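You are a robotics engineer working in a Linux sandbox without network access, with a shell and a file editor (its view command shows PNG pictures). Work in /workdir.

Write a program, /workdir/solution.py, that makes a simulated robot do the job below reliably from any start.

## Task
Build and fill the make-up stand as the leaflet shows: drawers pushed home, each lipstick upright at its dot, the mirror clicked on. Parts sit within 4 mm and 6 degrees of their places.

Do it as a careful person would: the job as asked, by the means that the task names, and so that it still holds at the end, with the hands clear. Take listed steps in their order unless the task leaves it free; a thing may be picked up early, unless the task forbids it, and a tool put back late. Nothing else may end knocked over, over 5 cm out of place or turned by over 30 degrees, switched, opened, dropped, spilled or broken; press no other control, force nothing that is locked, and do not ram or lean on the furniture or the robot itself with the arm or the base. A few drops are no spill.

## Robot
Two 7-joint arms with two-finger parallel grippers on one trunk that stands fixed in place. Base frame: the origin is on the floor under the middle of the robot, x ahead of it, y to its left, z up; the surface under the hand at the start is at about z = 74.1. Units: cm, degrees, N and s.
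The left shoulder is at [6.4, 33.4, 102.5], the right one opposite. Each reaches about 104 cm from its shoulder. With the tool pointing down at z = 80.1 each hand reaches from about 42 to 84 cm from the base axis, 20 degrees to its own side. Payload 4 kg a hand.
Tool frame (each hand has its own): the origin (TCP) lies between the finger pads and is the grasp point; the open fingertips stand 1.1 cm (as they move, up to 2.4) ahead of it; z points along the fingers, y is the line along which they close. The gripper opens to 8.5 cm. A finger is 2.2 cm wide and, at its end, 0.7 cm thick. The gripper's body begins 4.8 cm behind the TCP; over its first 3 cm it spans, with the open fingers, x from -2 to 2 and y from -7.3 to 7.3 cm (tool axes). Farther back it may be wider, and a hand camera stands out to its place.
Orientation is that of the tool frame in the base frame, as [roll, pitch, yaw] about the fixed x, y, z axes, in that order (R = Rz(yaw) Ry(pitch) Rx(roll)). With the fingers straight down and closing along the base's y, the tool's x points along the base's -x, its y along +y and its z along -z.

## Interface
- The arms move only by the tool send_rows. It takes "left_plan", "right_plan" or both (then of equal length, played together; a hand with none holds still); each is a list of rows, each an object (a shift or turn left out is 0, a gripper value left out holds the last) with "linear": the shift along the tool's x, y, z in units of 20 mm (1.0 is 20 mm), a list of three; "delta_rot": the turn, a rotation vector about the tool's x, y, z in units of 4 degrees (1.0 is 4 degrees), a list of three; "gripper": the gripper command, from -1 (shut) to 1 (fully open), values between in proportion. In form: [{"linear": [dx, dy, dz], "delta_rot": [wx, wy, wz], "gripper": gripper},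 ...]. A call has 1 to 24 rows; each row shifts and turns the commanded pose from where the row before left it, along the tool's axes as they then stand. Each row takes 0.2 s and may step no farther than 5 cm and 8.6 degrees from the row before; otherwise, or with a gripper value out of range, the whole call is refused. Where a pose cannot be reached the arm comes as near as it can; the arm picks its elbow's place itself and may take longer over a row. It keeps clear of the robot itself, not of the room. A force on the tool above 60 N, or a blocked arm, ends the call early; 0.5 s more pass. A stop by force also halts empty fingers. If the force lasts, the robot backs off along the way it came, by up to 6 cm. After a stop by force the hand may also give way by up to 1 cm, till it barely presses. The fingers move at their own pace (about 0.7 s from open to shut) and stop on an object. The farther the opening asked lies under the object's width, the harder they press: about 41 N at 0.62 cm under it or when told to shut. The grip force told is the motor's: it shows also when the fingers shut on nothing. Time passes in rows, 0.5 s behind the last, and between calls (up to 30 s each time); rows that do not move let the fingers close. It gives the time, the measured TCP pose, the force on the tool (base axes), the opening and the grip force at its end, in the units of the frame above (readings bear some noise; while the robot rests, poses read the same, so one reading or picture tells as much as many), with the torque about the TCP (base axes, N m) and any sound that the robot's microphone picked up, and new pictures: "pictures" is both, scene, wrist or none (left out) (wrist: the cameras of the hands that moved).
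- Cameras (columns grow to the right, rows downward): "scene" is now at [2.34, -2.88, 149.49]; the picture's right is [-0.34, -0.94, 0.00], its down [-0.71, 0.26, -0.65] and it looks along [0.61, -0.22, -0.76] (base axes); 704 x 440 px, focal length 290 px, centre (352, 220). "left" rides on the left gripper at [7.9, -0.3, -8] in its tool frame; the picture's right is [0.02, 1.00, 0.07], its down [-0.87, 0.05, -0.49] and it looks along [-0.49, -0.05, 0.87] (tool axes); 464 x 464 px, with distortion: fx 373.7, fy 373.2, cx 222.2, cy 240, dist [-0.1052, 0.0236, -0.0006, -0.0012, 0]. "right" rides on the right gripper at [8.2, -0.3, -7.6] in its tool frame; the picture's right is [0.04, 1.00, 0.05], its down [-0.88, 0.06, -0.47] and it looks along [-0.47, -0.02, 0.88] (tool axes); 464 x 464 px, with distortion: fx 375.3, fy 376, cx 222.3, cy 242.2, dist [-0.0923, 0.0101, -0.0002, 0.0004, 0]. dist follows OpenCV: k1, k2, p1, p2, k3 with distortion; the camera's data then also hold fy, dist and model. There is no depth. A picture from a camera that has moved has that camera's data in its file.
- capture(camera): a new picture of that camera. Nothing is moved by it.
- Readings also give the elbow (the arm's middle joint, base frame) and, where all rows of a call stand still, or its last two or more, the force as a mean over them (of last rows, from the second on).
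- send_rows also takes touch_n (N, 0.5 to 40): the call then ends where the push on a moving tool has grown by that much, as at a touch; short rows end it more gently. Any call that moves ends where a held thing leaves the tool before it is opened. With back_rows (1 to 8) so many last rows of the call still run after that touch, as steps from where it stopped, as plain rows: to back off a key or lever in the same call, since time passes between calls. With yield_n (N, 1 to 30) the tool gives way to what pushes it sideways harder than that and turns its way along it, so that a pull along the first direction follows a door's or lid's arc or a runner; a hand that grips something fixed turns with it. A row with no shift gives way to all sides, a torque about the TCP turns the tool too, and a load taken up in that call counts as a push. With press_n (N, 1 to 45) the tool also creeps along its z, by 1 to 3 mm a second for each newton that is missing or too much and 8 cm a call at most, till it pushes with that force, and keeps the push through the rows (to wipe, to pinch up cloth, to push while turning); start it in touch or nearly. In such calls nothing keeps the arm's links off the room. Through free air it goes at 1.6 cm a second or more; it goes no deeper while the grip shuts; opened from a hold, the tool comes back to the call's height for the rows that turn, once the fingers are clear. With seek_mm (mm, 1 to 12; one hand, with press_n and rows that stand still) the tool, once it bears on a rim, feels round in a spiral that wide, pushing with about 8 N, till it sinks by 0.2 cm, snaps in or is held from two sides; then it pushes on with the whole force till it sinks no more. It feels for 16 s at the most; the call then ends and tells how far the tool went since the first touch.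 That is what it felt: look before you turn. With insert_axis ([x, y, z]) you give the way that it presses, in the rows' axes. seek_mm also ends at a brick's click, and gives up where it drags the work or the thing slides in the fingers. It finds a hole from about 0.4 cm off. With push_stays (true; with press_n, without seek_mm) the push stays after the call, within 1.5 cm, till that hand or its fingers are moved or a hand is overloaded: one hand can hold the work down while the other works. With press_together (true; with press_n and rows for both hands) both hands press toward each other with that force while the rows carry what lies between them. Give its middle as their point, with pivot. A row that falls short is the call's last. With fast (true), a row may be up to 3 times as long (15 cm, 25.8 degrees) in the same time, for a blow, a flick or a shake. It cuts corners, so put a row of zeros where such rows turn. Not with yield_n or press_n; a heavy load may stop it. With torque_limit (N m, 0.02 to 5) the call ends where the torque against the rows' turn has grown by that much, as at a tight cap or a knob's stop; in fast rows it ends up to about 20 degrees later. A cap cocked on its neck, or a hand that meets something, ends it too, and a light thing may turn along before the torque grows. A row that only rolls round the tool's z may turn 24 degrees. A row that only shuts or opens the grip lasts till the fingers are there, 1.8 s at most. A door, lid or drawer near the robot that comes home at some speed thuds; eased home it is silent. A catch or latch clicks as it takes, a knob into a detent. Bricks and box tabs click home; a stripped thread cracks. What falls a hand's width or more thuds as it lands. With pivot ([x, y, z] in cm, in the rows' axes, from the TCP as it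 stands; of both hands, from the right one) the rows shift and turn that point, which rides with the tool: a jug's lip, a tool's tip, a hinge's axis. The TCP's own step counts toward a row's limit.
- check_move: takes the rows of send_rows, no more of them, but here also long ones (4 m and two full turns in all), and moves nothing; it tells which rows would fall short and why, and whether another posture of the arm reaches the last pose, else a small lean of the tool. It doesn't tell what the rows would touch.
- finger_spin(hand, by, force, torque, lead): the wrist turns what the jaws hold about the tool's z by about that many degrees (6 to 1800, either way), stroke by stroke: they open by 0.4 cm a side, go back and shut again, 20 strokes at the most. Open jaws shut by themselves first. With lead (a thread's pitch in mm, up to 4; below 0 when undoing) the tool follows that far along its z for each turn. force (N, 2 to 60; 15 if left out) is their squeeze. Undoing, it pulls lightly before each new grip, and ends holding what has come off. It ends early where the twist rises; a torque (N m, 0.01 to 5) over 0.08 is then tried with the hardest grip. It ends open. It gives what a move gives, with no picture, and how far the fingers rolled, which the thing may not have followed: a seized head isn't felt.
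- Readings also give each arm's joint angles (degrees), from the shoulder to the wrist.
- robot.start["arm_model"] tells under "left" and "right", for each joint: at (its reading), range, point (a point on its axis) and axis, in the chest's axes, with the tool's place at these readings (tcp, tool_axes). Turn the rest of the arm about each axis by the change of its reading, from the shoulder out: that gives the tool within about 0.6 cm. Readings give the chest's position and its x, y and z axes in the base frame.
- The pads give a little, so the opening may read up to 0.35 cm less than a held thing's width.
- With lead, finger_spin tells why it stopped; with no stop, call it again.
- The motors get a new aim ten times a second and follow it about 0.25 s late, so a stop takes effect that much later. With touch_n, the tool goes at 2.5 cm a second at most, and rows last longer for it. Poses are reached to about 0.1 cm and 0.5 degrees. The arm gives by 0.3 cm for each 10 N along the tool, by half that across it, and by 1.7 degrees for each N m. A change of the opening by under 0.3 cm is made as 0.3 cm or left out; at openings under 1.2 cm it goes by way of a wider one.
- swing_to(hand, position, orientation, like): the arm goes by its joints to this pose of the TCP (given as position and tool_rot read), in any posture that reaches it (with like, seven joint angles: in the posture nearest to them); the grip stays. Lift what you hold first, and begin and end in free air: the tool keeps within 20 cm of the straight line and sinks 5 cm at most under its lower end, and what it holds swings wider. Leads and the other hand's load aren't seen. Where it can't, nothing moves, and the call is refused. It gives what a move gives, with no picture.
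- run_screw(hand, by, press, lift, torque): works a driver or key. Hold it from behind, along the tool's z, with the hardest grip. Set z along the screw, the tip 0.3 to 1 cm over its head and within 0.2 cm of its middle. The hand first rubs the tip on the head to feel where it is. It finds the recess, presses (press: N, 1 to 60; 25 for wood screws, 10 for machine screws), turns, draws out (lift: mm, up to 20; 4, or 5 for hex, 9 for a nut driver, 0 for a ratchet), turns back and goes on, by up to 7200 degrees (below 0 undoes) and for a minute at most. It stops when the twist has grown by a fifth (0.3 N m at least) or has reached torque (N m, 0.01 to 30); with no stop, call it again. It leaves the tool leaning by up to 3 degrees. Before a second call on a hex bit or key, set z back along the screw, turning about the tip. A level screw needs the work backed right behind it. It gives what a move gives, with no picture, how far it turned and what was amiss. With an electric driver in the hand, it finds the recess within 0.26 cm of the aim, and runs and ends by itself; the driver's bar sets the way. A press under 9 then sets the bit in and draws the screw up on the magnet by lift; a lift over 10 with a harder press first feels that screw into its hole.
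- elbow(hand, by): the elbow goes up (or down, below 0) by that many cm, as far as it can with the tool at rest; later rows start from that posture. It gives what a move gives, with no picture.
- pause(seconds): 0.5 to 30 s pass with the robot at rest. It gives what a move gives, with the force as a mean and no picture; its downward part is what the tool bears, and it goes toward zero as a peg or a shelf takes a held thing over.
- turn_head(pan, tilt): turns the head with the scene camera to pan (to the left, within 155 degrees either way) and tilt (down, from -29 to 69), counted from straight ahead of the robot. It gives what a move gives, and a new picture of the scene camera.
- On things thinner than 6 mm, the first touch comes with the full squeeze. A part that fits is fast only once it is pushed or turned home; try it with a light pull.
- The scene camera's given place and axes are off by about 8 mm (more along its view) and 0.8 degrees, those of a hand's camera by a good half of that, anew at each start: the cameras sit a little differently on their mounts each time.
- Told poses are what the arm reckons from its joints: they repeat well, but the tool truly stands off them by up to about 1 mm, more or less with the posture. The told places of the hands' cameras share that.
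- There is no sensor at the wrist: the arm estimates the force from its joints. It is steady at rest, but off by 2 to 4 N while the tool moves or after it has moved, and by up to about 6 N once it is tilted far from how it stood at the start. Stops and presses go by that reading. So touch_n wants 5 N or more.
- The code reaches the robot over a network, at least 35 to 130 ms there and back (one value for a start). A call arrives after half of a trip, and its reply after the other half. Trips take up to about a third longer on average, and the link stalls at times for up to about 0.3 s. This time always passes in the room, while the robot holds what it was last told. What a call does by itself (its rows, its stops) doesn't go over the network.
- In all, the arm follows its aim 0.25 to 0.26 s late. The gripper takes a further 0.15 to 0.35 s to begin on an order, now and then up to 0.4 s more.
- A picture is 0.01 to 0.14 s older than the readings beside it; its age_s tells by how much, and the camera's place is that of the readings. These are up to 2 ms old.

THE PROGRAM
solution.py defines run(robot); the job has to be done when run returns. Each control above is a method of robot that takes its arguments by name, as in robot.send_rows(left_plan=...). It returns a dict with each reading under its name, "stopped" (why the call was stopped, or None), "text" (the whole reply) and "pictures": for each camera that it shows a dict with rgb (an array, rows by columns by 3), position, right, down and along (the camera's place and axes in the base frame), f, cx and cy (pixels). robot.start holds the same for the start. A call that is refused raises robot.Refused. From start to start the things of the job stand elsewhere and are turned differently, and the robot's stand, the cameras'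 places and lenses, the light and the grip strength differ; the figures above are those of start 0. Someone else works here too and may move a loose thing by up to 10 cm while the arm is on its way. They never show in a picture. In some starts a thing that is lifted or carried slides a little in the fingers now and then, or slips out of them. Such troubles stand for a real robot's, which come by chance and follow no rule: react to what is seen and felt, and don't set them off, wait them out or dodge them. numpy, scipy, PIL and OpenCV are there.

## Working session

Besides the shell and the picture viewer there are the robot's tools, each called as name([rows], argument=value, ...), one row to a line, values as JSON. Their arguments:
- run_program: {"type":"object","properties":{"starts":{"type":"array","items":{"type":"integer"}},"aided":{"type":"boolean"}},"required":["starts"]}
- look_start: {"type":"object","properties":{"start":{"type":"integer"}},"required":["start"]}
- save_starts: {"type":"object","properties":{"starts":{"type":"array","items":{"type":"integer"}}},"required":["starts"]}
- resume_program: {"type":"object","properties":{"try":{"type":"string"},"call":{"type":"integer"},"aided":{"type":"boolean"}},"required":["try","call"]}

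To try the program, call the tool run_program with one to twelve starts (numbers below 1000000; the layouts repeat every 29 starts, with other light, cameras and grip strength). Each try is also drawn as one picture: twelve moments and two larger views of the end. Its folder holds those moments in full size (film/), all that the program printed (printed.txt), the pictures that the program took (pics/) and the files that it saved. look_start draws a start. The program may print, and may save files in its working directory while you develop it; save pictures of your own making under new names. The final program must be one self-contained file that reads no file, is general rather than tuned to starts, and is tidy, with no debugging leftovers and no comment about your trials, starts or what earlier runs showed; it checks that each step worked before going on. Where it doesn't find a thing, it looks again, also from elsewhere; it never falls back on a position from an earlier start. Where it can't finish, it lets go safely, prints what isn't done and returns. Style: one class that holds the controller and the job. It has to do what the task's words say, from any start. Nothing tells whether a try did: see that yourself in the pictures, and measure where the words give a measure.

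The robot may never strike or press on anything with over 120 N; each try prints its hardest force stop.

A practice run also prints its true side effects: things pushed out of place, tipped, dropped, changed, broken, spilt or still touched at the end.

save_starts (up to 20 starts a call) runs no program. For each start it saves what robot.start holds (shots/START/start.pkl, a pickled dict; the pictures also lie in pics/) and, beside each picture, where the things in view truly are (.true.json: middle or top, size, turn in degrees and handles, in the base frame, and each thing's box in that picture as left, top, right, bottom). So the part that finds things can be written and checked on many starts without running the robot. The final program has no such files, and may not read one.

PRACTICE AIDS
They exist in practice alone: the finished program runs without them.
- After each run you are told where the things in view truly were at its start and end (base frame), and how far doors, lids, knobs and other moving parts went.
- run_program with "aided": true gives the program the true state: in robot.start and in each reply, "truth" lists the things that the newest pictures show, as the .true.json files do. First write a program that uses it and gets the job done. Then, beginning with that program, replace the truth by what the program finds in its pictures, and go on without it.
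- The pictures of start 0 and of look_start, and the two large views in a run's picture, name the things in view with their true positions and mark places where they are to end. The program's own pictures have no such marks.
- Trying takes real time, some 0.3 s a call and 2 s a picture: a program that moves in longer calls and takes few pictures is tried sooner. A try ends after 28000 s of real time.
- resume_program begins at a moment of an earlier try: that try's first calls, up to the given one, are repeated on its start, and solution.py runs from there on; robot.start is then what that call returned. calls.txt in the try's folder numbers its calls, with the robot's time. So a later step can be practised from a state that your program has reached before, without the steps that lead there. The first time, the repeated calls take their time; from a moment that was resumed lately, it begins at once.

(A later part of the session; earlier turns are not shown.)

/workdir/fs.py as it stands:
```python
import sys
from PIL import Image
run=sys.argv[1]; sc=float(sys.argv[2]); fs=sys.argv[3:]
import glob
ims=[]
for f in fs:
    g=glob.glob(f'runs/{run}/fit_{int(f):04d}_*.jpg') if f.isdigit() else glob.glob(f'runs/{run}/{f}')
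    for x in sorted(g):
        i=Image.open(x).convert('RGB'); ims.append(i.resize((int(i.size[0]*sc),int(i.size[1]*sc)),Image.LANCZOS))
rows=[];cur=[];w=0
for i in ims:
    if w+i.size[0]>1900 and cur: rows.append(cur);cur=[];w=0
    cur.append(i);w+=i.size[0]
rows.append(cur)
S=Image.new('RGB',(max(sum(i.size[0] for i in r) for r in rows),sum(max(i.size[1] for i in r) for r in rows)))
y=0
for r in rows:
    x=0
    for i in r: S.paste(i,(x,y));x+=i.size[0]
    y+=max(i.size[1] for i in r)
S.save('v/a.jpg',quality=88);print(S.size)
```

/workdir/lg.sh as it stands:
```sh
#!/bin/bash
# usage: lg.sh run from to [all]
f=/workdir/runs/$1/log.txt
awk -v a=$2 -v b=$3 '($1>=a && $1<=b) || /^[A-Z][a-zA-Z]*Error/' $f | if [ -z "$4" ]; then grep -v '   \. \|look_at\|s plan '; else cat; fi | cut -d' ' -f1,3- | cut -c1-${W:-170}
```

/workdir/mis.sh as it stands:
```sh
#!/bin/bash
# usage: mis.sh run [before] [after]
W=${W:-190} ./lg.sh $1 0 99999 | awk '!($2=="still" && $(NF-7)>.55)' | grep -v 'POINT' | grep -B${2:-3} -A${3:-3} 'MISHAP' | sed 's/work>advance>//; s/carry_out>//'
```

run_program(starts=[100,101,102,103,104,105,106,107])

```text
start 100: the program ran to its end; ended at 1502 s after 909 calls; force stops 0; side effects: none; picture: runs/050_start100/film.png
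truly, at the start (base frame, cm): make-up stand base middle [70.0, -14.4, 74.9], turned -31.0 degrees; upright panel middle [78.5, 27.6, 78.2], turned 86.0 degrees; upright panel middle [78.2, 23.6, 78.2], turned 86.0 degrees; upright panel middle [77.9, 19.7, 78.2], turned 86.0 degrees; white back panel middle [78.7, 31.6, 77.8], turned -4.0 degrees; pink drawer middle [70.5, 7.3, 76.9], turned 179.0 degrees; pink drawer middle [87.3, 7.9, 76.9], turned 171.0 degrees; top deck middle [70.4, -54.2, 76.0], turned 2.0 degrees; ruby lipstick middle [64.2, -28.9, 77.8], turned 3.0 degrees; rose lipstick middle [43.9, -44.8, 77.8], turned 18.0 degrees; coral lipstick middle [67.9, -32.3, 77.8], turned 80.0 degrees; plum lipstick middle [62.7, -22.8, 77.8], turned -175.0 degrees; cocoa lipstick middle [57.2, -40.0, 77.8], turned 135.0 degrees; onyx lipstick middle [72.7, -28.7, 77.8], turned -123.0 degrees; black powder brush middle [53.1, -28.0, 81.2], turned 151.0 degrees; teal shadow brush middle [52.7, -32.4, 80.4], turned -104.0 degrees
truly, at the end (base frame, cm): make-up stand base middle [61.3, 3.5, 74.9], turned -90.0 degrees; upright panel middle [61.4, 3.5, 78.4], turned 90.0 degrees; upright panel middle [61.5, 15.2, 78.4], turned -91.0 degrees; upright panel middle [61.4, -8.2, 78.5], turned 90.0 degrees; white back panel middle [67.8, 3.5, 78.0], turned -90.0 degrees; pink drawer middle [60.6, 9.3, 78.3], turned -90.0 degrees; pink drawer middle [60.6, -2.2, 78.3], turned -90.0 degrees; top deck middle [61.9, 3.5, 83.2], turned -90.0 degrees; ruby lipstick middle [61.7, 12.5, 86.2], turned 34.0 degrees; rose lipstick middle [61.6, 8.8, 86.2], turned 17.0 degrees; coral lipstick middle [61.6, 5.2, 86.2], turned 110.0 degrees; plum lipstick middle [61.5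, 1.6, 86.2], turned -161.0 degrees; cocoa lipstick middle [61.6, -1.9, 86.2], turned 90.0 degrees; onyx lipstick middle [61.6, -5.5, 86.2], turned -93.0 degrees; black powder brush middle [66.6, 13.4, 88.9], turned 165.0 degrees; teal shadow brush middle [66.6, 9.0, 88.1], turned -14.0 degrees
Mishap: the upright is not where it was.
Mishap: the post is not in its place.
The stand is built and filled.
calls 909 real 1578

start 101: the program ran to its end; ended at 1276 s after 765 calls; force stops 0; side effects: none; picture: runs/050_start101/film.png
truly, at the start (base frame, cm): make-up stand base middle [56.1, 1.5, 74.1], turned -20.0 degrees; upright panel middle [70.4, 40.5, 77.5], turned 79.0 degrees; upright panel middle [70.8, 38.0, 77.5], turned 75.0 degrees; upright panel middle [68.9, 32.7, 77.5], turned 79.0 degrees; white back panel middle [71.2, 44.4, 77.1], turned -11.0 degrees; pink drawer middle [46.7, 23.6, 76.2], turned -97.0 degrees; pink drawer middle [71.3, 16.8, 76.2], turned -164.0 degrees; top deck middle [85.2, -15.6, 75.3], turned 123.0 degrees; ruby lipstick middle [60.4, -44.9, 77.0], turned -110.0 degrees; rose lipstick middle [62.5, -16.3, 77.0], turned -115.0 degrees; coral lipstick middle [44.7, -30.0, 77.0], turned 61.0 degrees; plum lipstick middle [61.5, -32.4, 77.0], turned -134.0 degrees; cocoa lipstick middle [57.2, -19.9, 77.0], turned 51.0 degrees; onyx lipstick middle [49.1, -18.6, 77.0], turned 126.0 degrees; black powder brush middle [42.1, -18.9, 80.5], turned 159.0 degrees; teal shadow brush middle [41.1, -23.3, 79.7], turned -134.0 degrees
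truly, at the end (base frame, cm): make-up stand base middle [50.3, -1.6, 74.1], turned -109.0 degrees; upright panel middle [46.6, -12.8, 77.7], turned 71.0 degrees; upright panel middle [50.4, -1.7, 77.7], turned 71.0 degrees; upright panel middle [54.2, 9.4, 77.7], turned -109.0 degrees; white back panel middle [56.5, -3.7, 77.3], turned 71.0 degrees; pink drawer middle [51.5, 4.2, 77.6], turned -109.0 degrees; pink drawer middle [47.7, -6.9, 77.6], turned -109.0 degrees; top deck middle [50.8, -1.8, 82.5], turned -109.0 degrees; ruby lipstick middle [53.5, 6.7, 85.5], turned -54.0 degrees; rose lipstick middle [52.3, 3.3, 85.5], turned -88.0 degrees; coral lipstick middle [51.2, 0.0, 85.5], turned 132.0 degrees; plum lipstick middle [50.0, -3.5, 85.5], turned -109.0 degrees; cocoa lipstick middle [48.8, -6.8, 85.5], turned 48.0 degrees; onyx lipstick middle [47.7, -10.2, 85.5], turned 151.0 degrees; black powder brush middle [58.5, 6.0, 88.2], turned 78.0 degrees; teal shadow brush middle [53.6, -8.7, 87.4], turned -108.0 degrees
The stand is built and filled.
calls 765 real 1373

start 102: the program ran to its end; ended at 1438 s after 857 calls; force stops 0; side effects: none; picture: runs/050_start102/film.png
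truly, at the start (base frame, cm): make-up stand base middle [64.8, -19.9, 74.3], turned -21.0 degrees; upright panel middle [78.5, 17.1, 77.5], turned 31.0 degrees; upright panel middle [75.3, 15.2, 77.5], turned 31.0 degrees; upright panel middle [72.1, 13.3, 77.5], turned 31.0 degrees; white back panel middle [81.5, 16.7, 77.1], turned 120.0 degrees; pink drawer middle [56.2, -0.9, 76.3], turned -115.0 degrees; pink drawer middle [83.1, -3.0, 76.3], turned -134.0 degrees; top deck middle [72.5, -59.1, 75.4], turned -85.0 degrees; ruby lipstick middle [53.3, -34.2, 77.0], turned 24.0 degrees; rose lipstick middle [52.9, -53.2, 77.0], turned 93.0 degrees; coral lipstick middle [60.6, -55.4, 77.0], turned 49.0 degrees; plum lipstick middle [51.4, -56.3, 77.0], turned -59.0 degrees; cocoa lipstick middle [49.0, -39.3, 77.0], turned -14.0 degrees; onyx lipstick middle [67.5, -40.2, 77.0], turned -20.0 degrees; black powder brush middle [41.1, -40.6, 80.3], turned -59.0 degrees; teal shadow brush middle [37.8, -58.9, 79.6], turned -154.0 degrees
truly, at the end (base frame, cm): make-up stand base middle [59.6, -11.3, 74.3], turned -94.0 degrees; upright panel middle [59.0, -22.3, 77.7], turned 86.0 degrees; upright panel middle [59.8, -11.3, 77.7], turned 87.0 degrees; upright panel middle [60.5, -0.4, 77.7], turned -94.0 degrees; white back panel middle [65.7, -11.7, 77.3], turned 86.0 degrees; pink drawer middle [59.3, -5.9, 77.6], turned -94.0 degrees; pink drawer middle [58.6, -16.8, 77.6], turned -94.0 degrees; top deck middle [60.2, -11.4, 82.1], turned -94.0 degrees; ruby lipstick middle [60.4, -3.0, 84.9], turned 51.0 degrees; rose lipstick middle [60.3, -6.3, 84.9], turned 120.0 degrees; coral lipstick middle [60.1, -9.6, 84.9], turned 92.0 degrees; plum lipstick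 middle [59.8, -13.0, 84.9], turned -32.0 degrees; cocoa lipstick middle [59.6, -16.4, 84.9], turned -48.0 degrees; onyx lipstick middle [59.4, -19.7, 84.9], turned 5.0 degrees; black powder brush middle [65.3, -2.4, 87.4], turned -47.0 degrees; teal shadow brush middle [65.0, -6.5, 86.7], turned -56.0 degrees
Mishap: the fingers did not close on the deck.
The stand is built and filled.
calls 857 real 1532

start 103: the program ran to its end; ended at 1269 s after 780 calls; force stops 0; side effects: none; picture: runs/050_start103/film.png
truly, at the start (base frame, cm): make-up stand base middle [61.3, -10.0, 74.3], turned 24.0 degrees; upright panel middle [56.5, 31.0, 77.6], turned 73.0 degrees; upright panel middle [55.3, 27.4, 77.6], turned 73.0 degrees; upright panel middle [54.2, 23.7, 77.6], turned 73.0 degrees; white back panel middle [57.6, 34.7, 77.2], turned 163.0 degrees; pink drawer middle [45.7, 12.0, 76.3], turned -92.0 degrees; pink drawer middle [66.2, 11.8, 76.3], turned -102.0 degrees; top deck middle [79.6, -43.3, 75.4], turned -168.0 degrees; ruby lipstick middle [63.7, -44.3, 77.1], turned -81.0 degrees; rose lipstick middle [41.8, -21.7, 77.1], turned 178.0 degrees; plum lipstick middle [49.0, -41.3, 77.1], turned 110.0 degrees; cocoa lipstick middle [58.4, -23.9, 77.1], turned -116.0 degrees; onyx lipstick middle [57.6, -33.7, 77.1], turned 171.0 degrees; black powder brush middle [41.8, -29.0, 80.5], turned -134.0 degrees; teal shadow brush middle [41.6, -33.4, 79.7], turned -7.0 degrees; teal shadow brush middle [41.0, -42.0, 79.7], turned 38.0 degrees
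truly, at the end (base frame, cm): make-up stand base middle [52.4, -7.2, 74.3], turned 23.0 degrees; upright panel middle [62.8, -2.8, 77.8], turned 24.0 degrees; upright panel middle [41.9, -11.5, 77.8], turned 23.0 degrees; white back panel middle [49.9, -1.4, 77.3], turned 23.0 degrees; pink drawer middle [47.5, -10.0, 77.6], turned 23.0 degrees; top deck middle [52.2, -6.8, 82.3], turned 23.0 degrees; ruby lipstick middle [44.4, -10.4, 85.3], turned -41.0 degrees; rose lipstick middle [47.6, -9.1, 85.3], turned -174.0 degrees; coral lipstick middle [50.8, -7.8, 85.3], turned 126.0 degrees; plum lipstick middle [53.9, -6.4, 85.3], turned 148.0 degrees; cocoa lipstick middle [57.1, -5.0, 85.3], turned -137.0 degrees; onyx lipstick middle [60.4, -3.7, 85.3], turned -166.0 degrees; black powder brush middle [41.6, -6.3, 87.9], turned -37.0 degrees; teal shadow brush middle [45.5, -4.6, 87.1], turned -15.0 degrees; teal shadow brush middle [55.4, -0.5, 87.1], turned -179.0 degrees; black powder brush middle [59.3, 1.2, 87.9], turned -31.0 degrees
The stand is built and filled.
calls 780 real 1308

start 104: the program ran to its end; ended at 1263 s after 779 calls; force stops 0; side effects: none; picture: runs/050_start104/film.png
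truly, at the start (base frame, cm): make-up stand base middle [64.3, -4.4, 75.3], turned -26.0 degrees; upright panel middle [77.5, 39.1, 78.5], turned 79.0 degrees; upright panel middle [75.8, 34.3, 78.5], turned 79.0 degrees; upright panel middle [75.1, 30.7, 78.5], turned 79.0 degrees; white back panel middle [77.3, 41.7, 78.1], turned 169.0 degrees; pink drawer middle [65.8, 19.3, 77.2], turned -108.0 degrees; pink drawer middle [80.7, 16.2, 77.2], turned -92.0 degrees; top deck middle [73.7, -38.3, 76.4], turned -87.0 degrees; ruby lipstick middle [63.9, -30.4, 78.0], turned -10.0 degrees; rose lipstick middle [58.1, -23.4, 78.0], turned 120.0 degrees; coral lipstick middle [54.1, -43.4, 78.0], turned -61.0 degrees; plum lipstick middle [54.6, -20.8, 78.0], turned -63.0 degrees; cocoa lipstick middle [71.2, -55.3, 78.0], turned 14.0 degrees; onyx lipstick middle [56.8, -48.1, 78.0], turned -124.0 degrees; black powder brush middle [43.0, -30.1, 81.3], turned -95.0 degrees; teal shadow brush middle [43.8, -34.3, 80.6], turned -109.0 degrees
truly, at the end (base frame, cm): make-up stand base middle [53.3, -1.9, 75.3], turned -86.0 degrees; upright panel middle [54.2, -12.9, 78.7], turned 95.0 degrees; upright panel middle [52.6, 9.2, 78.7], turned -86.0 degrees; upright panel middle [53.4, -1.9, 78.7], turned -85.0 degrees; white back panel middle [59.5, -1.5, 78.2], turned -86.0 degrees; pink drawer middle [52.2, 3.6, 78.5], turned -86.0 degrees; pink drawer middle [53.0, -7.4, 78.5], turned -86.0 degrees; top deck middle [53.8, -1.8, 83.1], turned -86.0 degrees; ruby lipstick middle [52.8, 6.5, 86.0], turned 24.0 degrees; rose lipstick middle [53.2, 3.2, 86.0], turned -143.0 degrees; coral lipstick middle [53.3, -0.2, 86.0], turned -12.0 degrees; plum lipstick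 middle [53.7, -3.5, 86.0], turned -29.0 degrees; cocoa lipstick middle [53.9, -6.9, 86.0], turned 79.0 degrees; onyx lipstick middle [54.1, -10.3, 86.0], turned -75.0 degrees; black powder brush middle [57.6, 7.8, 88.5], turned -87.0 degrees; teal shadow brush middle [58.6, -6.8, 87.8], turned -75.0 degrees
Mishap: the drawer is not where it was.
The stand is built and filled.
calls 779 real 1449

start 105: the program ran to its end; ended at 1131 s after 682 calls; force stops 0; side effects: none; picture: runs/050_start105/film.png
truly, at the start (base frame, cm): make-up stand base middle [71.5, 5.4, 74.7], turned 117.0 degrees; upright panel middle [64.3, 42.9, 78.0], turned 77.0 degrees; upright panel middle [63.4, 39.2, 78.0], turned 77.0 degrees; upright panel middle [62.6, 36.9, 78.0], turned 75.0 degrees; white back panel middle [65.2, 46.7, 77.6], turned -13.0 degrees; pink drawer middle [55.6, 23.8, 76.7], turned -103.0 degrees; pink drawer middle [74.8, 28.0, 76.7], turned -97.0 degrees; top deck middle [88.5, -18.2, 75.8], turned -136.0 degrees; ruby lipstick middle [61.4, -11.8, 77.5], turned -66.0 degrees; rose lipstick middle [72.8, -14.6, 77.5], turned 93.0 degrees; coral lipstick middle [78.5, -35.9, 77.5], turned -32.0 degrees; plum lipstick middle [64.7, -22.8, 77.5], turned -172.0 degrees; cocoa lipstick middle [73.4, -34.6, 77.5], turned -154.0 degrees; onyx lipstick middle [73.4, -27.8, 77.5], turned -88.0 degrees; black powder brush middle [58.7, -18.5, 80.9], turned -162.0 degrees; teal shadow brush middle [59.5, -37.8, 80.1], turned 124.0 degrees
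truly, at the end (base frame, cm): make-up stand base middle [62.7, -0.2, 74.7], turned -169.0 degrees; upright panel middle [51.5, -2.5, 78.2], turned -168.0 degrees; upright panel middle [62.7, -0.4, 78.2], turned 11.0 degrees; upright panel middle [73.9, 1.8, 78.2], turned 11.0 degrees; pink drawer middle [57.0, -0.6, 78.0], turned -169.0 degrees; pink drawer middle [68.2, 1.5, 78.0], turned -169.0 degrees; top deck middle [62.8, -0.8, 82.8], turned -169.0 degrees; ruby lipstick middle [71.3, 1.2, 85.7], turned 20.0 degrees; rose lipstick middle [67.9, 0.5, 85.7], turned 104.0 degrees; coral lipstick middle [64.5, -0.2, 85.7], turned -6.0 degrees; plum lipstick middle [61.1, -0.9, 85.7], turned -146.0 degrees; cocoa lipstick middle [57.7, -1.5, 85.7], turned -144.0 degrees; onyx lipstick middle [54.2, -2.1, 85.7], turned -61.0 degrees; black powder brush middle [54.2, -7.1, 88.3], turned -124.0 degrees; teal shadow brush middle [58.4, -6.3, 87.5], turned 120.0 degrees; teal shadow brush middle [69.0, -4.2, 87.5], turned 0.0 degrees
The stand is built and filled.
calls 682 real 1256

start 106: the program ran to its end; ended at 918 s after 747 calls; force stops 0; side effects: mu drawer on the floor; picture: runs/050_start106/film.png
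truly, at the start (base frame, cm): make-up stand base middle [64.2, -19.6, 74.5], turned -103.0 degrees; upright panel middle [72.7, 22.2, 77.7], turned 52.0 degrees; upright panel middle [70.2, 21.0, 77.7], turned 52.0 degrees; upright panel middle [67.9, 18.0, 77.7], turned 52.0 degrees; white back panel middle [75.0, 27.0, 77.3], turned 142.0 degrees; pink drawer middle [56.8, 7.7, 76.4], turned -19.0 degrees; pink drawer middle [74.7, 1.5, 76.4], turned -106.0 degrees; top deck middle [88.0, -40.4, 75.6], turned -159.0 degrees; ruby lipstick middle [50.5, -69.9, 77.3], turned 50.0 degrees; rose lipstick middle [41.2, -55.8, 77.3], turned -19.0 degrees; coral lipstick middle [52.2, -23.1, 77.3], turned 127.0 degrees; plum lipstick middle [61.8, -41.8, 77.3], turned 28.0 degrees; cocoa lipstick middle [67.0, -42.2, 77.3], turned -169.0 degrees; onyx lipstick middle [54.0, -50.4, 77.3], turned -25.0 degrees; black powder brush middle [46.5, -27.4, 80.6], turned 113.0 degrees; teal shadow brush middle [44.6, -31.3, 79.8], turned -27.0 degrees
truly, at the end (base frame, cm): make-up stand base middle [61.5, -17.1, 74.5], turned -132.0 degrees; upright panel middle [61.6, -17.2, 77.9], turned 49.0 degrees; upright panel middle [54.1, -25.6, 77.9], turned 48.0 degrees; upright panel middle [69.1, -8.8, 77.9], turned 48.0 degrees; pink drawer middle [64.8, -12.5, 77.8], turned -132.0 degrees; pink drawer middle [33.1, 34.6, 2.4], turned 114.0 degrees; top deck middle [61.9, -17.5, 82.5], turned -132.0 degrees; ruby lipstick middle [50.5, -69.9, 77.3], turned 50.0 degrees; rose lipstick middle [41.2, -55.8, 77.3], turned -19.0 degrees; coral lipstick middle [54.1, -38.0, 77.3], turned 97.0 degrees; plum lipstick middle [61.8, -41.8, 77.3], turned 28.0 degrees; cocoa lipstick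 middle [67.0, -42.2, 77.3], turned -169.0 degrees; onyx lipstick middle [54.0, -50.4, 77.3], turned -25.0 degrees; black powder brush middle [46.5, -27.4, 80.6], turned 113.0 degrees; teal shadow brush middle [44.6, -31.3, 79.8], turned -27.0 degrees; teal shadow brush middle [41.0, -39.1, 79.8], turned -31.0 degrees
Mishap: there is no free way for the left arm.
Mishap: there is no free way for the left arm.
Mishap: there is no free way for the left arm.
Mishap: there is no free way for the left arm.
Mishap: there is no free way for the left arm.
Mishap: there is no free way for the left arm.
Mishap: there is no free way for the left arm.
Not done: drawer, 12 more.
calls 747 real 1179

start 107: the program ran to its end; ended at 1259 s after 761 calls; force stops 0; side effects: none; picture: runs/050_start107/film.png
truly, at the start (base frame, cm): make-up stand base middle [56.9, 1.9, 75.2], turned -152.0 degrees; upright panel middle [53.9, 44.8, 78.4], turned 119.0 degrees; upright panel middle [55.8, 41.6, 78.4], turned 119.0 degrees; upright panel middle [57.6, 38.3, 78.4], turned 119.0 degrees; white back panel middle [52.1, 48.1, 78.0], turned 29.0 degrees; pink drawer middle [46.4, 18.9, 77.2], turned -123.0 degrees; pink drawer middle [63.4, 22.3, 77.2], turned 95.0 degrees; top deck middle [82.2, -13.0, 76.3], turned 17.0 degrees; ruby lipstick middle [59.8, -13.9, 78.0], turned -53.0 degrees; rose lipstick middle [58.6, -19.8, 78.0], turned -61.0 degrees; coral lipstick middle [68.4, -51.2, 78.0], turned -146.0 degrees; plum lipstick middle [56.9, -34.7, 78.0], turned -58.0 degrees; cocoa lipstick middle [56.0, -12.4, 78.0], turned 167.0 degrees; onyx lipstick middle [74.7, -31.0, 78.0], turned -76.0 degrees; black powder brush middle [46.4, -17.4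, 81.2], turned 127.0 degrees; teal shadow brush middle [50.8, -35.6, 80.5], turned -90.0 degrees
truly, at the end (base frame, cm): make-up stand base middle [56.9, 1.9, 75.2], turned -152.0 degrees; upright panel middle [47.2, -3.4, 78.6], turned 29.0 degrees; upright panel middle [57.0, 1.8, 78.6], turned 29.0 degrees; upright panel middle [66.8, 7.0, 78.6], turned 28.0 degrees; pink drawer middle [51.7, -0.1, 78.5], turned -152.0 degrees; pink drawer middle [61.5, 5.1, 78.5], turned -152.0 degrees; top deck middle [57.2, 1.5, 83.1], turned -152.0 degrees; ruby lipstick middle [64.5, 5.7, 85.9], turned -54.0 degrees; rose lipstick middle [61.6, 4.1, 85.9], turned -63.0 degrees; coral lipstick middle [58.6, 2.5, 85.9], turned -103.0 degrees; plum lipstick middle [55.6, 0.9, 85.9], turned -32.0 degrees; cocoa lipstick middle [52.7, -0.7, 85.9], turned -136.0 degrees; onyx lipstick middle [49.6, -2.2, 85.9], turned -47.0 degrees; black powder brush middle [51.1, -6.9, 88.5], turned -173.0 degrees; teal shadow brush middle [54.7, -5.0, 87.7], turned -2.0 degrees; teal shadow brush middle [63.9, 0.0, 87.7], turned 122.0 degrees
The stand is built and filled.
calls 761 real 1330
```

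```bash
cd /workdir && W=190 ./mis.sh 050_start106 7 1 | head -40 | cut -c1-190; tail -12 runs/050_start106/log.txt | cut -c1-200; echo; W=170 ./mis.sh 050_start100 4 5 | tail -12; echo;  W=170 ./mis.sh 050_start102 3 5
```

```text
333 measure drawer 0.75 [0.03 0.29 0.2 0.64 -0.14 -0.33] deck 0.67 [0.01 0.12 0.02 0.04 0.02 -0.38] [-0.03 0.01 -0.09 0 -0.02 -0.07] [0 -0.03 -0.01 0.01 0.03 -0.03]
333 PLACED drawer [0.01 0.1 0.17 0.6 -0.15 0.05]
333 CHOSEN drawer left [0 -7.9 3.1] 0 8.40 3.80 left [0 -7.9 3.1] 0 8.66 3.80 meet None cost 17.06
338 measure drawer 0.81 [0 0.01 0.01 0.09 0.05 -0.03]
343 measure drawer 0.59 [0 0 -0.01 0.04 -0.09 0.09]
343 measure drawer 0.78 [0.01 0.29 0.15 1.48 -0.06 0.08]
343 travel fault left 28.10 ease -28.10 [46 91 0 1 -5 140 -6] 15 17 over 0.00 [68.4 3.27 81.21 -179.9 -0.2 -16.4] [43.51 -8.36 82.03 179.7 51.5 -42.5]
343 MISHAP there is no free way for the left arm slide_in>travel>cross>plan_travel
376 measure deck 0.74 [0.15 0.01 -0.02 -0.04 -0.11 0.19] [-0.11 0.01 0.07 -0.04 -0.12 -0.01] [-0.07 -0.02 -0.06 0 -0.13 -0.04] [-0.07 -0.02 -0.06 0.01 -0.11 -0.04]
377 measure drawer 0.78 [0 -0.02 0 0.05 0 -0.01]
377 travel fault left 30 [44 44 108 180 0 0] [43.37 -8.3 81.95 179.9 51.7 -42.3]
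377 MISHAP there is no free way for the left arm slide_in>travel>cross>plan_travel
408 measure deck 0.73 [-0.02 0.07 0.09 0.05 -0.01 0.18] [-0.01 -0.07 -0.08 0.09 -0.11 -0.03] [-0.02 0.07 0.04 -0.1 -0.05 -0.05] [-0.03 0.07 0.04 -0.11 -0.05 -0.05]
415 measure plum lipstick 0.70 [-0.01 0.14 0.02 0.07 -0.36 0] [-0.04 0.04 -0.03 -0.03 -0.06 0]
416 measure drawer 0.78 [0 -0.02 0 0.01 0 -0.01]
416 travel fault left 30 [44 44 108 180 0 0] [43.53 -8.25 82.08 -180 51.9 -42.2]
416 MISHAP there is no free way for the left arm slide_in>travel>cross>plan_travel
446 measure deck 0.73 [0.13 0.01 -0.04 0.01 -0.08 0.14] [-0.08 0.01 0.09 -0.03 -0.1 0.01] [-0.07 -0.02 -0.05 0.03 -0.12 -0.04] [-0.07 -0.02 -0.05 0.03 -0.12 -0.04]
446 travel fault left 26.74 ease -26.74 [20 76 0 1 -19 139 -30] 21 26 over 0.00 [44 44 108 180 0 0] [61.03 5.97 84.02 -179.9 51.4 0.2]
447 TANGLED left [-22.3 11.5 -7.5 87.2 1.3 81.2 14.5] [61.03 5.97 84.02 -179.9 51.4 0.2]
487 travel fault left 30 [44 44 108 180 0 0] [61.03 5.97 84.02 -179.9 51.4 0.2]
487 MISHAP there is no free way for the left arm take_stock>lay_down>set_down>travel>cross>plan_travel
514 measure deck 0.70 [-0.05 0.04 0.07 -0.05 -0.01 0.12] [0.01 -0.05 -0.07 0.08 -0.02 -0.01] [0 -0.05 -0.07 0.08 -0.02 -0.01] [-0.04 0 0.03 -0.03 -0.1 -0.07]
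519 measure drawer 0.66 [0.2 0.32 -0.03 0.32 0.7 0.3] [0.01 0.01 -0.01 -0.01 0.01 0]
526 measure mirror 0.55 [0.17 0 0 -0.24 -0.02 0.04] [0.04 -0.04 -0.01 0.06 0.05 0]
526 travel fault left 26.74 ease -26.74 [20 76 0 1 -19 139 -30] 21 26 over 0.00 [44 44 108 180 0 0] [61.03 5.97 84.02 -179.9 51.4 0.2]
531 TANGLED left [-22.3 11.5 -7.5 87.2 1.3 81.2 14.5] [61.03 5.97 84.02 -179.9 51.4 0.2]
567 travel fault left 30 [44 44 108 180 0 0] [61.03 5.97 84.02 -179.9 51.4 0.2]
567 MISHAP there is no free way for the left arm take_stock>lay_down>set_down>travel>cross>plan_travel
594 measure deck 0.73 [-0.02 0.08 0.07 -0.02 -0.01 0.16] [0 -0.09 -0.07 0.12 -0.09 -0.04] [-0.02 0.07 0.01 -0.11 -0.06 -0.04] [-0.02 0.07 0.01 -0.11 -0.07 -0.05]
594 travel fault left 26.74 ease -26.74 [20 76 0 1 -19 139 -30] 21 26 over 0.00 [44 44 108 180 0 0] [61.03 5.97 84.02 -179.9 51.4 0.2]
595 TANGLED left [-22.3 11.5 -7.4 87.2 1.3 81.2 14.5] [61.03 5.97 84.02 -179.9 51.4 0.2]
635 travel fault left 30 [44 44 108 180 0 0] [61.03 5.97 84.02 -179.9 51.4 0.2]
635 MISHAP there is no free way for the left arm take_stock>lay_down>set_down>travel>cross>plan_travel
662 measure deck 0.73 [-0.01 0.08 0.06 -0.04 -0.04 0.26] [0 -0.08 -0.08 0.13 -0.09 -0.05] [-0.03 0.07 0.01 -0.1 -0.08 -0.07] [-0.03 0.06 0.01 -0.1 -0.07 -0.07]
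662 travel fault left 26.74 ease -26.74 [20 76 0 1 -19 139 -30] 21 26 over 0.00 [44 44 108 180 0 0] [61.03 5.97 84.02 -179.9 51.4 0.2]
663 TANGLED left [-22.2 11.5 -7.4 87.2 1.3 81.2 14.5] [61.03 5.97 84.02 -179.9 51.4 0.2]
703 travel fault left 30 [44 44 108 180 0 0] [61.03 5.97 84.02 -179.9 51.4 0.2]
703 MISHAP there is no free way for the left arm take_stock>lay_down>set_down>travel>cross>plan_travel
703 travel fault left 26.74 ease -26.74 [20 76 0 1 -19 139 -30] 21 26 over 0.00 [44 44 108 180 0 0] [61.03 5.97 84.02 -179.9 51.4 0.2]
666 1096s    . r 10 [48.34 -50.19 107.12] err [0.16 -0.07 -0.06] 0.48 F [1.5 1 0.8] open 8.53  
667 1098s    . r 8 [44.21 -61.92 107.99] err [0.21 -0.15 -0.01] 0.47 F [1.1 0.2 0.2] open 8.53  
703 1128s travel fault left 30 [44 44 108 180 0 0] [61.03 5.97 84.02 -179.9 51.4 0.2]
703 1128s MISHAP there is no free way for the left arm take_stock>lay_down>set_down>travel>cross>plan_travel
703 1128s POINT mishap
703 1131s travel fault left 26.74 ease -26.74 [20 76 0 1 -19 139 -30] 21 26 over 0.00 [44 44 108 180 0 0] [61.03 5.97 84.02 -179.9 51.4 0.2]
704 1133s TANGLED left [-22.2 11.5 -7.4 87.2 1.3 81.2 14.5] [61.03 5.97 84.02 -179.9 51.4 0.2]
740 1163s travel fault left 30 [44 44 108 180 0 0] [61.03 5.97 84.02 -179.9 51.4 0.2]
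743 1175s    . l 64 [44.02 43.89 78.42] err [0.02 -0.11 1.64] 0.91 F [0.7 -0.8 1] open 1.52 {'touch_n': 7} stopped in row 14 (left hand): touch; the commanded pose now lies on the row's line, as far a
744 1176s    . l 2 [43.91 43.83 78.33] err [-0.11 -0.06 -0.09] 0.61 F [0 0.4 1.6] open 3.56  
745 1178s    . l 7 [43.95 43.83 85.38] err [0.04 -0.05 -0.04] 0.62 F [-0.8 0.2 -1.4] open 3.56   heard: thud
747 1179s    . l 8 [44.33 44.02 107.93] err [0.33 0.02 -0.07] 0.50 F [0.1 0.2 0.2] open 3.56  

179 measure mirror 0.64 [0.06 -0.06 0.02 -0.27 -0.32 0.19] [-0.01 -0.02 0 0.01 0 0]
--
786 measure post 0.58 [0 0.11 0 -0.03 0.04 -1]
805 measure post 0.67 [-0.01 0.01 -0.09 0.02 -0.36 -0.01] deck 0.77 [0.01 0 0 0.01 -0.05 -0.02] [0 -0.09 -0.03 0.09 -0.02 0.06]
810 short post 0.20
816 measure post 0.44 [0.25 -0.01 -0.05 -0.28 3.63 -0.1] deck 0.74 [0.01 0.05 0 -0.03 0 -0.14] [-0.04 -0.09 -0.06 0.05 -0.01 0.03]
816 MISHAP the post is not in its place look_over
854 measure deck 0.73 [-0.02 -0.03 -0.02 -0.05 -0.01 0.08] [-0.03 0.02 -0.03 0.04 -0.05 -0.03] [-0.02 0.02 -0.02 0.04 -0.05 -0.02] [0.02 0 0 0.02 -0.01 -0.01]
854 still mirror 0.55 326.56 [0.02 0.03 -0.03 -0.24 -0.51 0.14]
862 measure mirror 0.61 [0.03 0.01 -0.02 0 -0.07 0.04] [0.02 0.01 -0.03 -0.01 0.02 -0.01]
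862 CHOSEN mirror left [0 0 6.7] -20 1.14 3.60 left [0 0 6.7] -20 2.41 3.60 meet None cost 3.55
866 measure mirror 0.64 [0 0 0 0.02 0.03 -0.02]

249 PLACED back panel [-0.03 -0.02 0 -0.35 0.14 -0.26]
249 CHOSEN deck right [-2.8 -0.3 2.3] 0 8.22 6.30 right [-2.8 -0.3 2.3] 0 5.41 6.30 meet None cost 13.63
254 measure deck 0.82 [0 0 0 0.01 0 0]
259 MISHAP the fingers did not close on the deck fetch>grasp
296 measure base 0.74 [-0.01 0.02 -0.04 -0.01 -0.06 0.13] [-0.01 -0.03 0.01 0.05 -0.1 -0.08] [-0.04 0.04 -0.03 0 0.06 -0.03] [-0.03 0.01 -0.02 0.05 0.07 -0.06]
296 still deck 0.17 1569.48 [0.46 -0.68 0.11 2.53 0.15 0.19]
298 ELBOW right [14 28 37 94 -18 35 78] [-10 26 0 94 15 34 51]
304 measure deck 0.16 [0.61 0.36 0.13 -0.32 0.33 -1.09] [0.04 0.02 0.01 -0.03 0.07 0]
308 ELBOW right [17 40 38 82 -8 42 45] [-4 36 0 82 28 44 18]
```

```bash
cd /workdir && W=190 ./lg.sh 050_start106 333 345 all | cut -c1-170; python fs.py 050_start106 .5 338 343 377; grep -h "CHOSEN drawer" runs/0[45]*/log.txt runs/03[89]*/log.txt | awk '{print $6,$7,$8}' | sort | uniq -c
```

```text
333 measure drawer 0.75 [0.03 0.29 0.2 0.64 -0.14 -0.33] deck 0.67 [0.01 0.12 0.02 0.04 0.02 -0.38] [-0.03 0.01 -0.09 0 -0.02 -0.07] [0 -0.03 -0.01 0.01 0.03 -0.03]
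333 PLACED drawer [0.01 0.1 0.17 0.6 -0.15 0.05]
333 POINT 7
333 plan drawer left [0 -7.9 3.1] 0 8.40 3.80 left [0 -7.9 3.1] 0 8.66 3.80 meet None cost 17.06
333 CHOSEN drawer left [0 -7.9 3.1] 0 8.40 3.80 left [0 -7.9 3.1] 0 8.66 3.80 meet None cost 17.06
334    . l 2 [58.03 5.62 89.78] err [-0.01 -0.08 0.18] 0.37 F [0 0.2 -0.9] open 3.75  
336    . l 13 [60.31 0.98 88.33] err [0.06 -0.09 0.19] 0.35 F [0.3 0.1 0.6] open 3.75  
337    . l 11 [68.51 3.17 85.35] err [0.08 -0.11 0.16] 0.19 F [-0.1 0.6 0.7] open 3.75  
338 measure drawer 0.81 [0 0.01 0.01 0.09 0.05 -0.03]
339    . l 5 [68.43 3.21 82.59] err [0.04 -0.06 0.18] 0.27 F [0.6 0.1 0.3] open 3.75 {'touch_n': 20} 
340    . l 4 [68.46 3.16 78.4] err [0.06 -0.11 0.19] 0.27 F [-0.4 -0.2 0.1] open 3.75 {'touch_n': 9} 
341    . l 2 [68.46 3.16 78.42] err [0.06 -0.11 0.21] 0.27 F [-1.4 -0.3 0.6] open 1.52  
342    . l 7 [68.43 3.22 81.49] err [0.03 -0.05 0.28] 0.27 F [0.4 0.5 -2.4] open 1.52 {'touch_n': 40} 
343 measure drawer 0.59 [0 0 -0.01 0.04 -0.09 0.09]
343 measure drawer 0.78 [0.01 0.29 0.15 1.48 -0.06 0.08]
343 travel fault left 28.10 ease -28.10 [46 91 0 1 -5 140 -6] 15 17 over 0.00 [68.4 3.27 81.21 -179.9 -0.2 -16.4] [43.51 -8.36 82.03 179.7 51.5 -42.5]
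343 MISHAP there is no free way for the left arm work>advance>carry_out>slide_in>travel>cross>plan_travel
343 POINT mishap
344    . l 5 [68.42 3.24 81.44] err [0.02 -0.03 0.23] 0.27 F [0.4 0.4 -2.5] open 1.52  
(1392, 464)
     23 [-2.4 -5.8 4]
      3 [-5.15 -3.5 4]
     28 [0 -7.9 3.1]
      7 [0 5.8 4]
     28 [2.4 -5.8 4]
      2 [5.15 -3.5 4]
```

View /workdir/v/a.jpg

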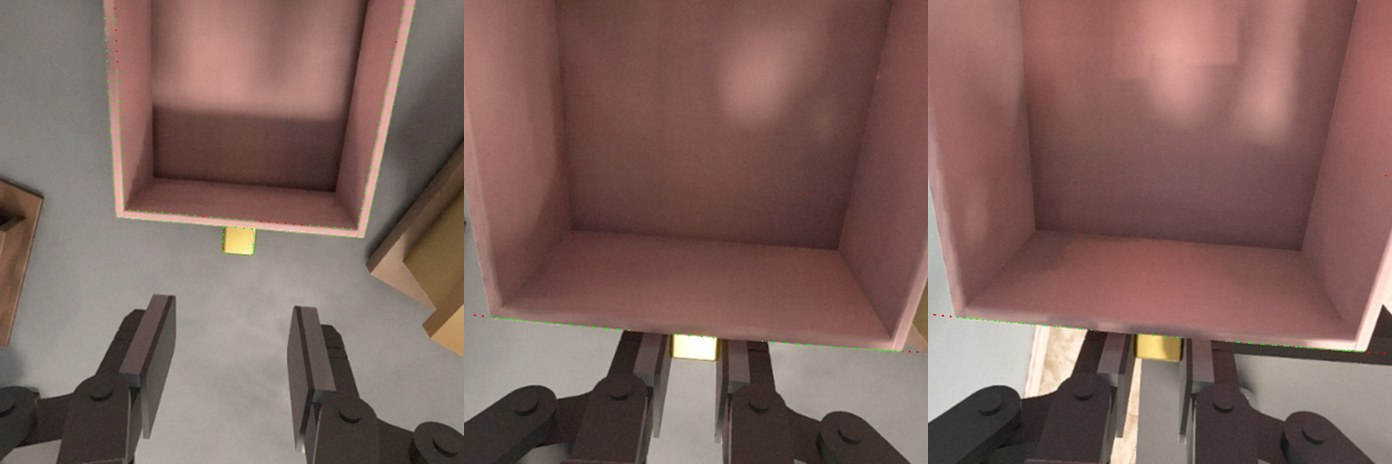

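```bash
cd /workdir && sed -n '/^def support/,$p' src/d_edge.py; sed -n '/^def colour_match/,$p' src/e_find.py; cat t_hand.py t_slide.py; sed -n '/^def load_fits/,$p' dev.py; sed -n '/^def log_fit/,/^def [a-z]*(/p' src/z_log.py
```

```text
def support(all_seen):
    """How well the pictures show the expected edges, those along each axis counting alike, and how much should be in sight."""
    met, total = np.zeros((2, 3))
    for seen in all_seen:
        match(seen, 1.)
        weights = seen.weights[:, None] * seen.tangents ** 2
        met += seen.strength * np.exp(-.5 * (seen.offsets / 1.2) ** 2) @ weights
        total += weights.sum(0)
    return np.cbrt(np.prod((met + 6 * met.sum() / max(total.sum(), 1e-9)) / (total + 6))), total.sum()


def fit(subject, views, spread, others=(), wide=True):
    """Fits a thing's pose to the views; returns its support, the amount in sight and the pose's covariance."""
    free = [(subject, np.asarray(spread, float), subject.pose)]
    all_seen = sightings(views, [subject], others)
    if wide and all_seen:
        search(all_seen, subject, spread, lambda seen: leverage(seen, placed(subject, seen.view)))
        adjust(all_seen, free, (2.,))
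        all_seen = sightings(views, [subject], others)
    _, covariance = adjust(all_seen, free, (1.5, 1., .8, .8))
    return Record(covariance=covariance, **dict(zip(('support', 'amount'), support(all_seen))))
def colour_match(subject, views, others):
    """How well the views show each of a thing's colours where it should be; a colour out of sight counts as doubtful."""
    body = subject.shape
    _, labels, counts = np.unique(body.colours, return_inverse=True, return_counts=True)
    picks = np.flatnonzero(~np.isin(body.colours, ('', 'white')) & (body.skin[:, 2] >= subject.sunk)
                           & (np.random.default_rng(0).random(len(labels)) < 250 / counts[labels]))
    found = {colour: [.2] for colour in body.colours[picks]}
    for view in views if found else ():
        frame, camera = placed(subject, view), camera_of(view, subject)
        points = apply(frame, body.skin[picks])
        seen = (body.normals[picks] @ frame[:3, :3].T * unit(camera[:3, 3] - points)).sum(1) > .3
        seen &= visible(view, points, [subject] + excluding(others, [subject]), subject)
        for colour in set(body.colours[picks][seen]):
            pixels = project(view, camera, points[seen & (body.colours[picks] == colour)])
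            found[colour].extend(likeness(sample(tones(view), pixels), colour))
    return np.prod([np.mean(values) ** (1 / len(found)) for values in found.values()]) if found else .72
from dev import *
import time
LOG.file=open('/dev/null','w'); import dev; dev.log_fit=lambda *a:None
for run,call,pt,closing,lean,w in [('041_start45',255,(2.4,-5.8,4),Y,0,.39),('041_start45',266,(2.4,-5.8,4),Y,0,.39),('041_start48',789,(0,0,5.4),Y,-10,1.2),('041_start55',512,(0,0,7),Y,0,1.2),
    ('040_start36',245,(0,5.2,2.7),X,-5,2.36),('040_start36',257,(0,5.2,2.7),X,-5,2.36),('040_start36',321,(0,5.2,2.7),X,-5,2.36)]:
    p,V,items=fit_at(run,call); d=items[0]; p.base=None
    d.grip=Record(point=np.array(pt),closing=closing)
    gs=[pose(d.grip.point*p.scale)@aligning(Y,closing)@turn(Y,lean)@FINGERS_DOWN@turn(Z,f)@shift(z=1-fingertip(w*p.scale)) for f in (0,180)]
    d.pose=min(map(inverse,gs),key=lambda g:apart(g,d.pose)[1]); b=d.pose; d.grip.frame=inverse(b)
    p.where=lambda t:placed(t,V[0]); p.tool=lambda h:V[0].tools[h]
    t=time.time(); ok=p.measure_in_hand(V,d); print(run,call,ok,difference(b,d.pose),support(sightings(V,[d],p.things)),time.time()-t)
from dev import *
import time,collections
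out=collections.defaultdict(list); t0=time.time()
for run in sys.argv[1:]:
    for d in load_fits(run):
        n,F,h,s=d['things'][d['items'][0]]
        if not h: continue
        p,V,items=revive(d); part=items[0]; p.where=lambda t:placed(t,V[0])
        closing=abs(np.round(part.pose[1,:3])); part.grip=Record(closing=closing); spread=p.in_hand_spread(part)
        true=part.pose; down=unit(-V[0].tools[h][2,:3]*[1,0,1]); res=[]
        for off in (0,1.3,2.2):
            before=pose(-off*down)@true; sc=[]
            for way in (0,.8,1.6,2.4):
                part.pose=pose(way*down)@before
                r=fit(part,V,p.spread(part,spread),excluding(p.things,[part])); sc.append((r.support*r.amount/(r.amount+8)+.04*(way==0),apart(part.pose,true)[0]))
            res.append(sc)
        good=max([s for s,e in res[0] if e<.3],default=0); bad=max([s for s,e in res[0] if e>=.3],default=0)
        errs=[max(sc)[1] for sc in res]
        out[n.split()[-1]+str(len(V))].append((good-bad,errs,run[-2:],d['call']))
for k,v in sorted(out.items()):
    v.sort(key=lambda x:x[0]); E=np.array([x[1] for x in v])
    print(k,len(v),'margin',' '.join(f'{x[0]:.2f}({x[2]}:{x[3]})' for x in v[:4]),'med %.2f'%np.median([x[0] for x in v]),'wrong',(E>.3).sum(0))
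print(time.time()-t0)
def load_fits(run):
    out=[]
    with open(glob.glob(f'/workdir/runs/{run.rstrip("/")}/fits.pkl')[0],'rb') as f:
        while True:
            try: out.append(pickle.load(f))
            except EOFError: return out
_K={}
def revive(d):
    """(builder-like record, views, items) of a saved fit, with the present shapes"""
    if d['scale'] not in _K:
        _K[d['scale']]=all_kinds()
        for n,k in _K[d['scale']].items(): rescale(k.shape,1 if n=='leaflet' else d['scale'])
    p=StandBuilder.__new__(StandBuilder); p.kinds=_K[d['scale']]; p.scale=d['scale']; p.height=d['height']; p.things=[]
    for n,F,h,s in d['things']: t=thing(n,p.kinds[n].shape,F,h); t.sunk=s; p.things.append(t)
    V=[]
    for v in d['views']:
        v=Record(**vars(v)); v.rgb=cv2.imdecode(v.rgb,1); v.smooth=cv2.GaussianBlur(v.rgb.astype(np.float32),(0,0),.7); v.hands=[thing('hand',hand_shape(round(o,2)),pose(),h) for h,o in v.hands]; V.append(v)
    return p,V,[p.things[i] for i in d['items']]
def fit_at(run,call): return revive([d for d in load_fits(run) if d['call']==call][0])
def log_fit(self, tag, views, items):
    if LOG.file and views:
        os.makedirs('fits', exist_ok=True)
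        seen = sightings(views, items, self.things)
        cv2.imwrite(f'fit_{LOG.calls:04d}_{tag}.jpg', np.hstack([overlay(v, seen) for v in views]), [1, 88])
        light = [Record(**{**v.__dict__, 'smooth': None, 'tones': None, 'rgb': cv2.imencode('.png', v.rgb)[1], 'hands': [(h.hand, 2 * abs(h.shape.points[:, 1]).min()) for h in v.hands]}) for v in views]
        every = self.things + excluding(items, self.things)
        with open('fits.pkl', 'ab') as f:
            pickle.dump(dict(call=LOG.calls, tag=tag, views=light, scale=self.scale, height=self.height, items=[[t is i for t in every].index(True) for i in items],
                             things=[(t.name, t.pose, t.hand, t.sunk) for t in every]), f)


class Recorder:
    def __init__(self, robot):
        self.robot, self.start, self.Refused = robot, robot.start, robot.Refused
        self.file = open('tape.pkl', 'wb'); self.keep('start', {}, robot.start)

    def keep(self, name, kw, reply):
        reply = dict(reply, pictures={k: dict(p, rgb=cv2.imencode('.png', p['rgb'])[1]) for k, p in (reply.get('pictures') or {}).items()})
        pickle.dump((name, kw, reply), self.file); self.file.flush()

    def __getattr__(self, name):
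        def call(**kw):
            reply = getattr(self.robot, name)(**kw); LOG.calls += 1; self.keep(name, kw, reply)
            return reply
        return call
```

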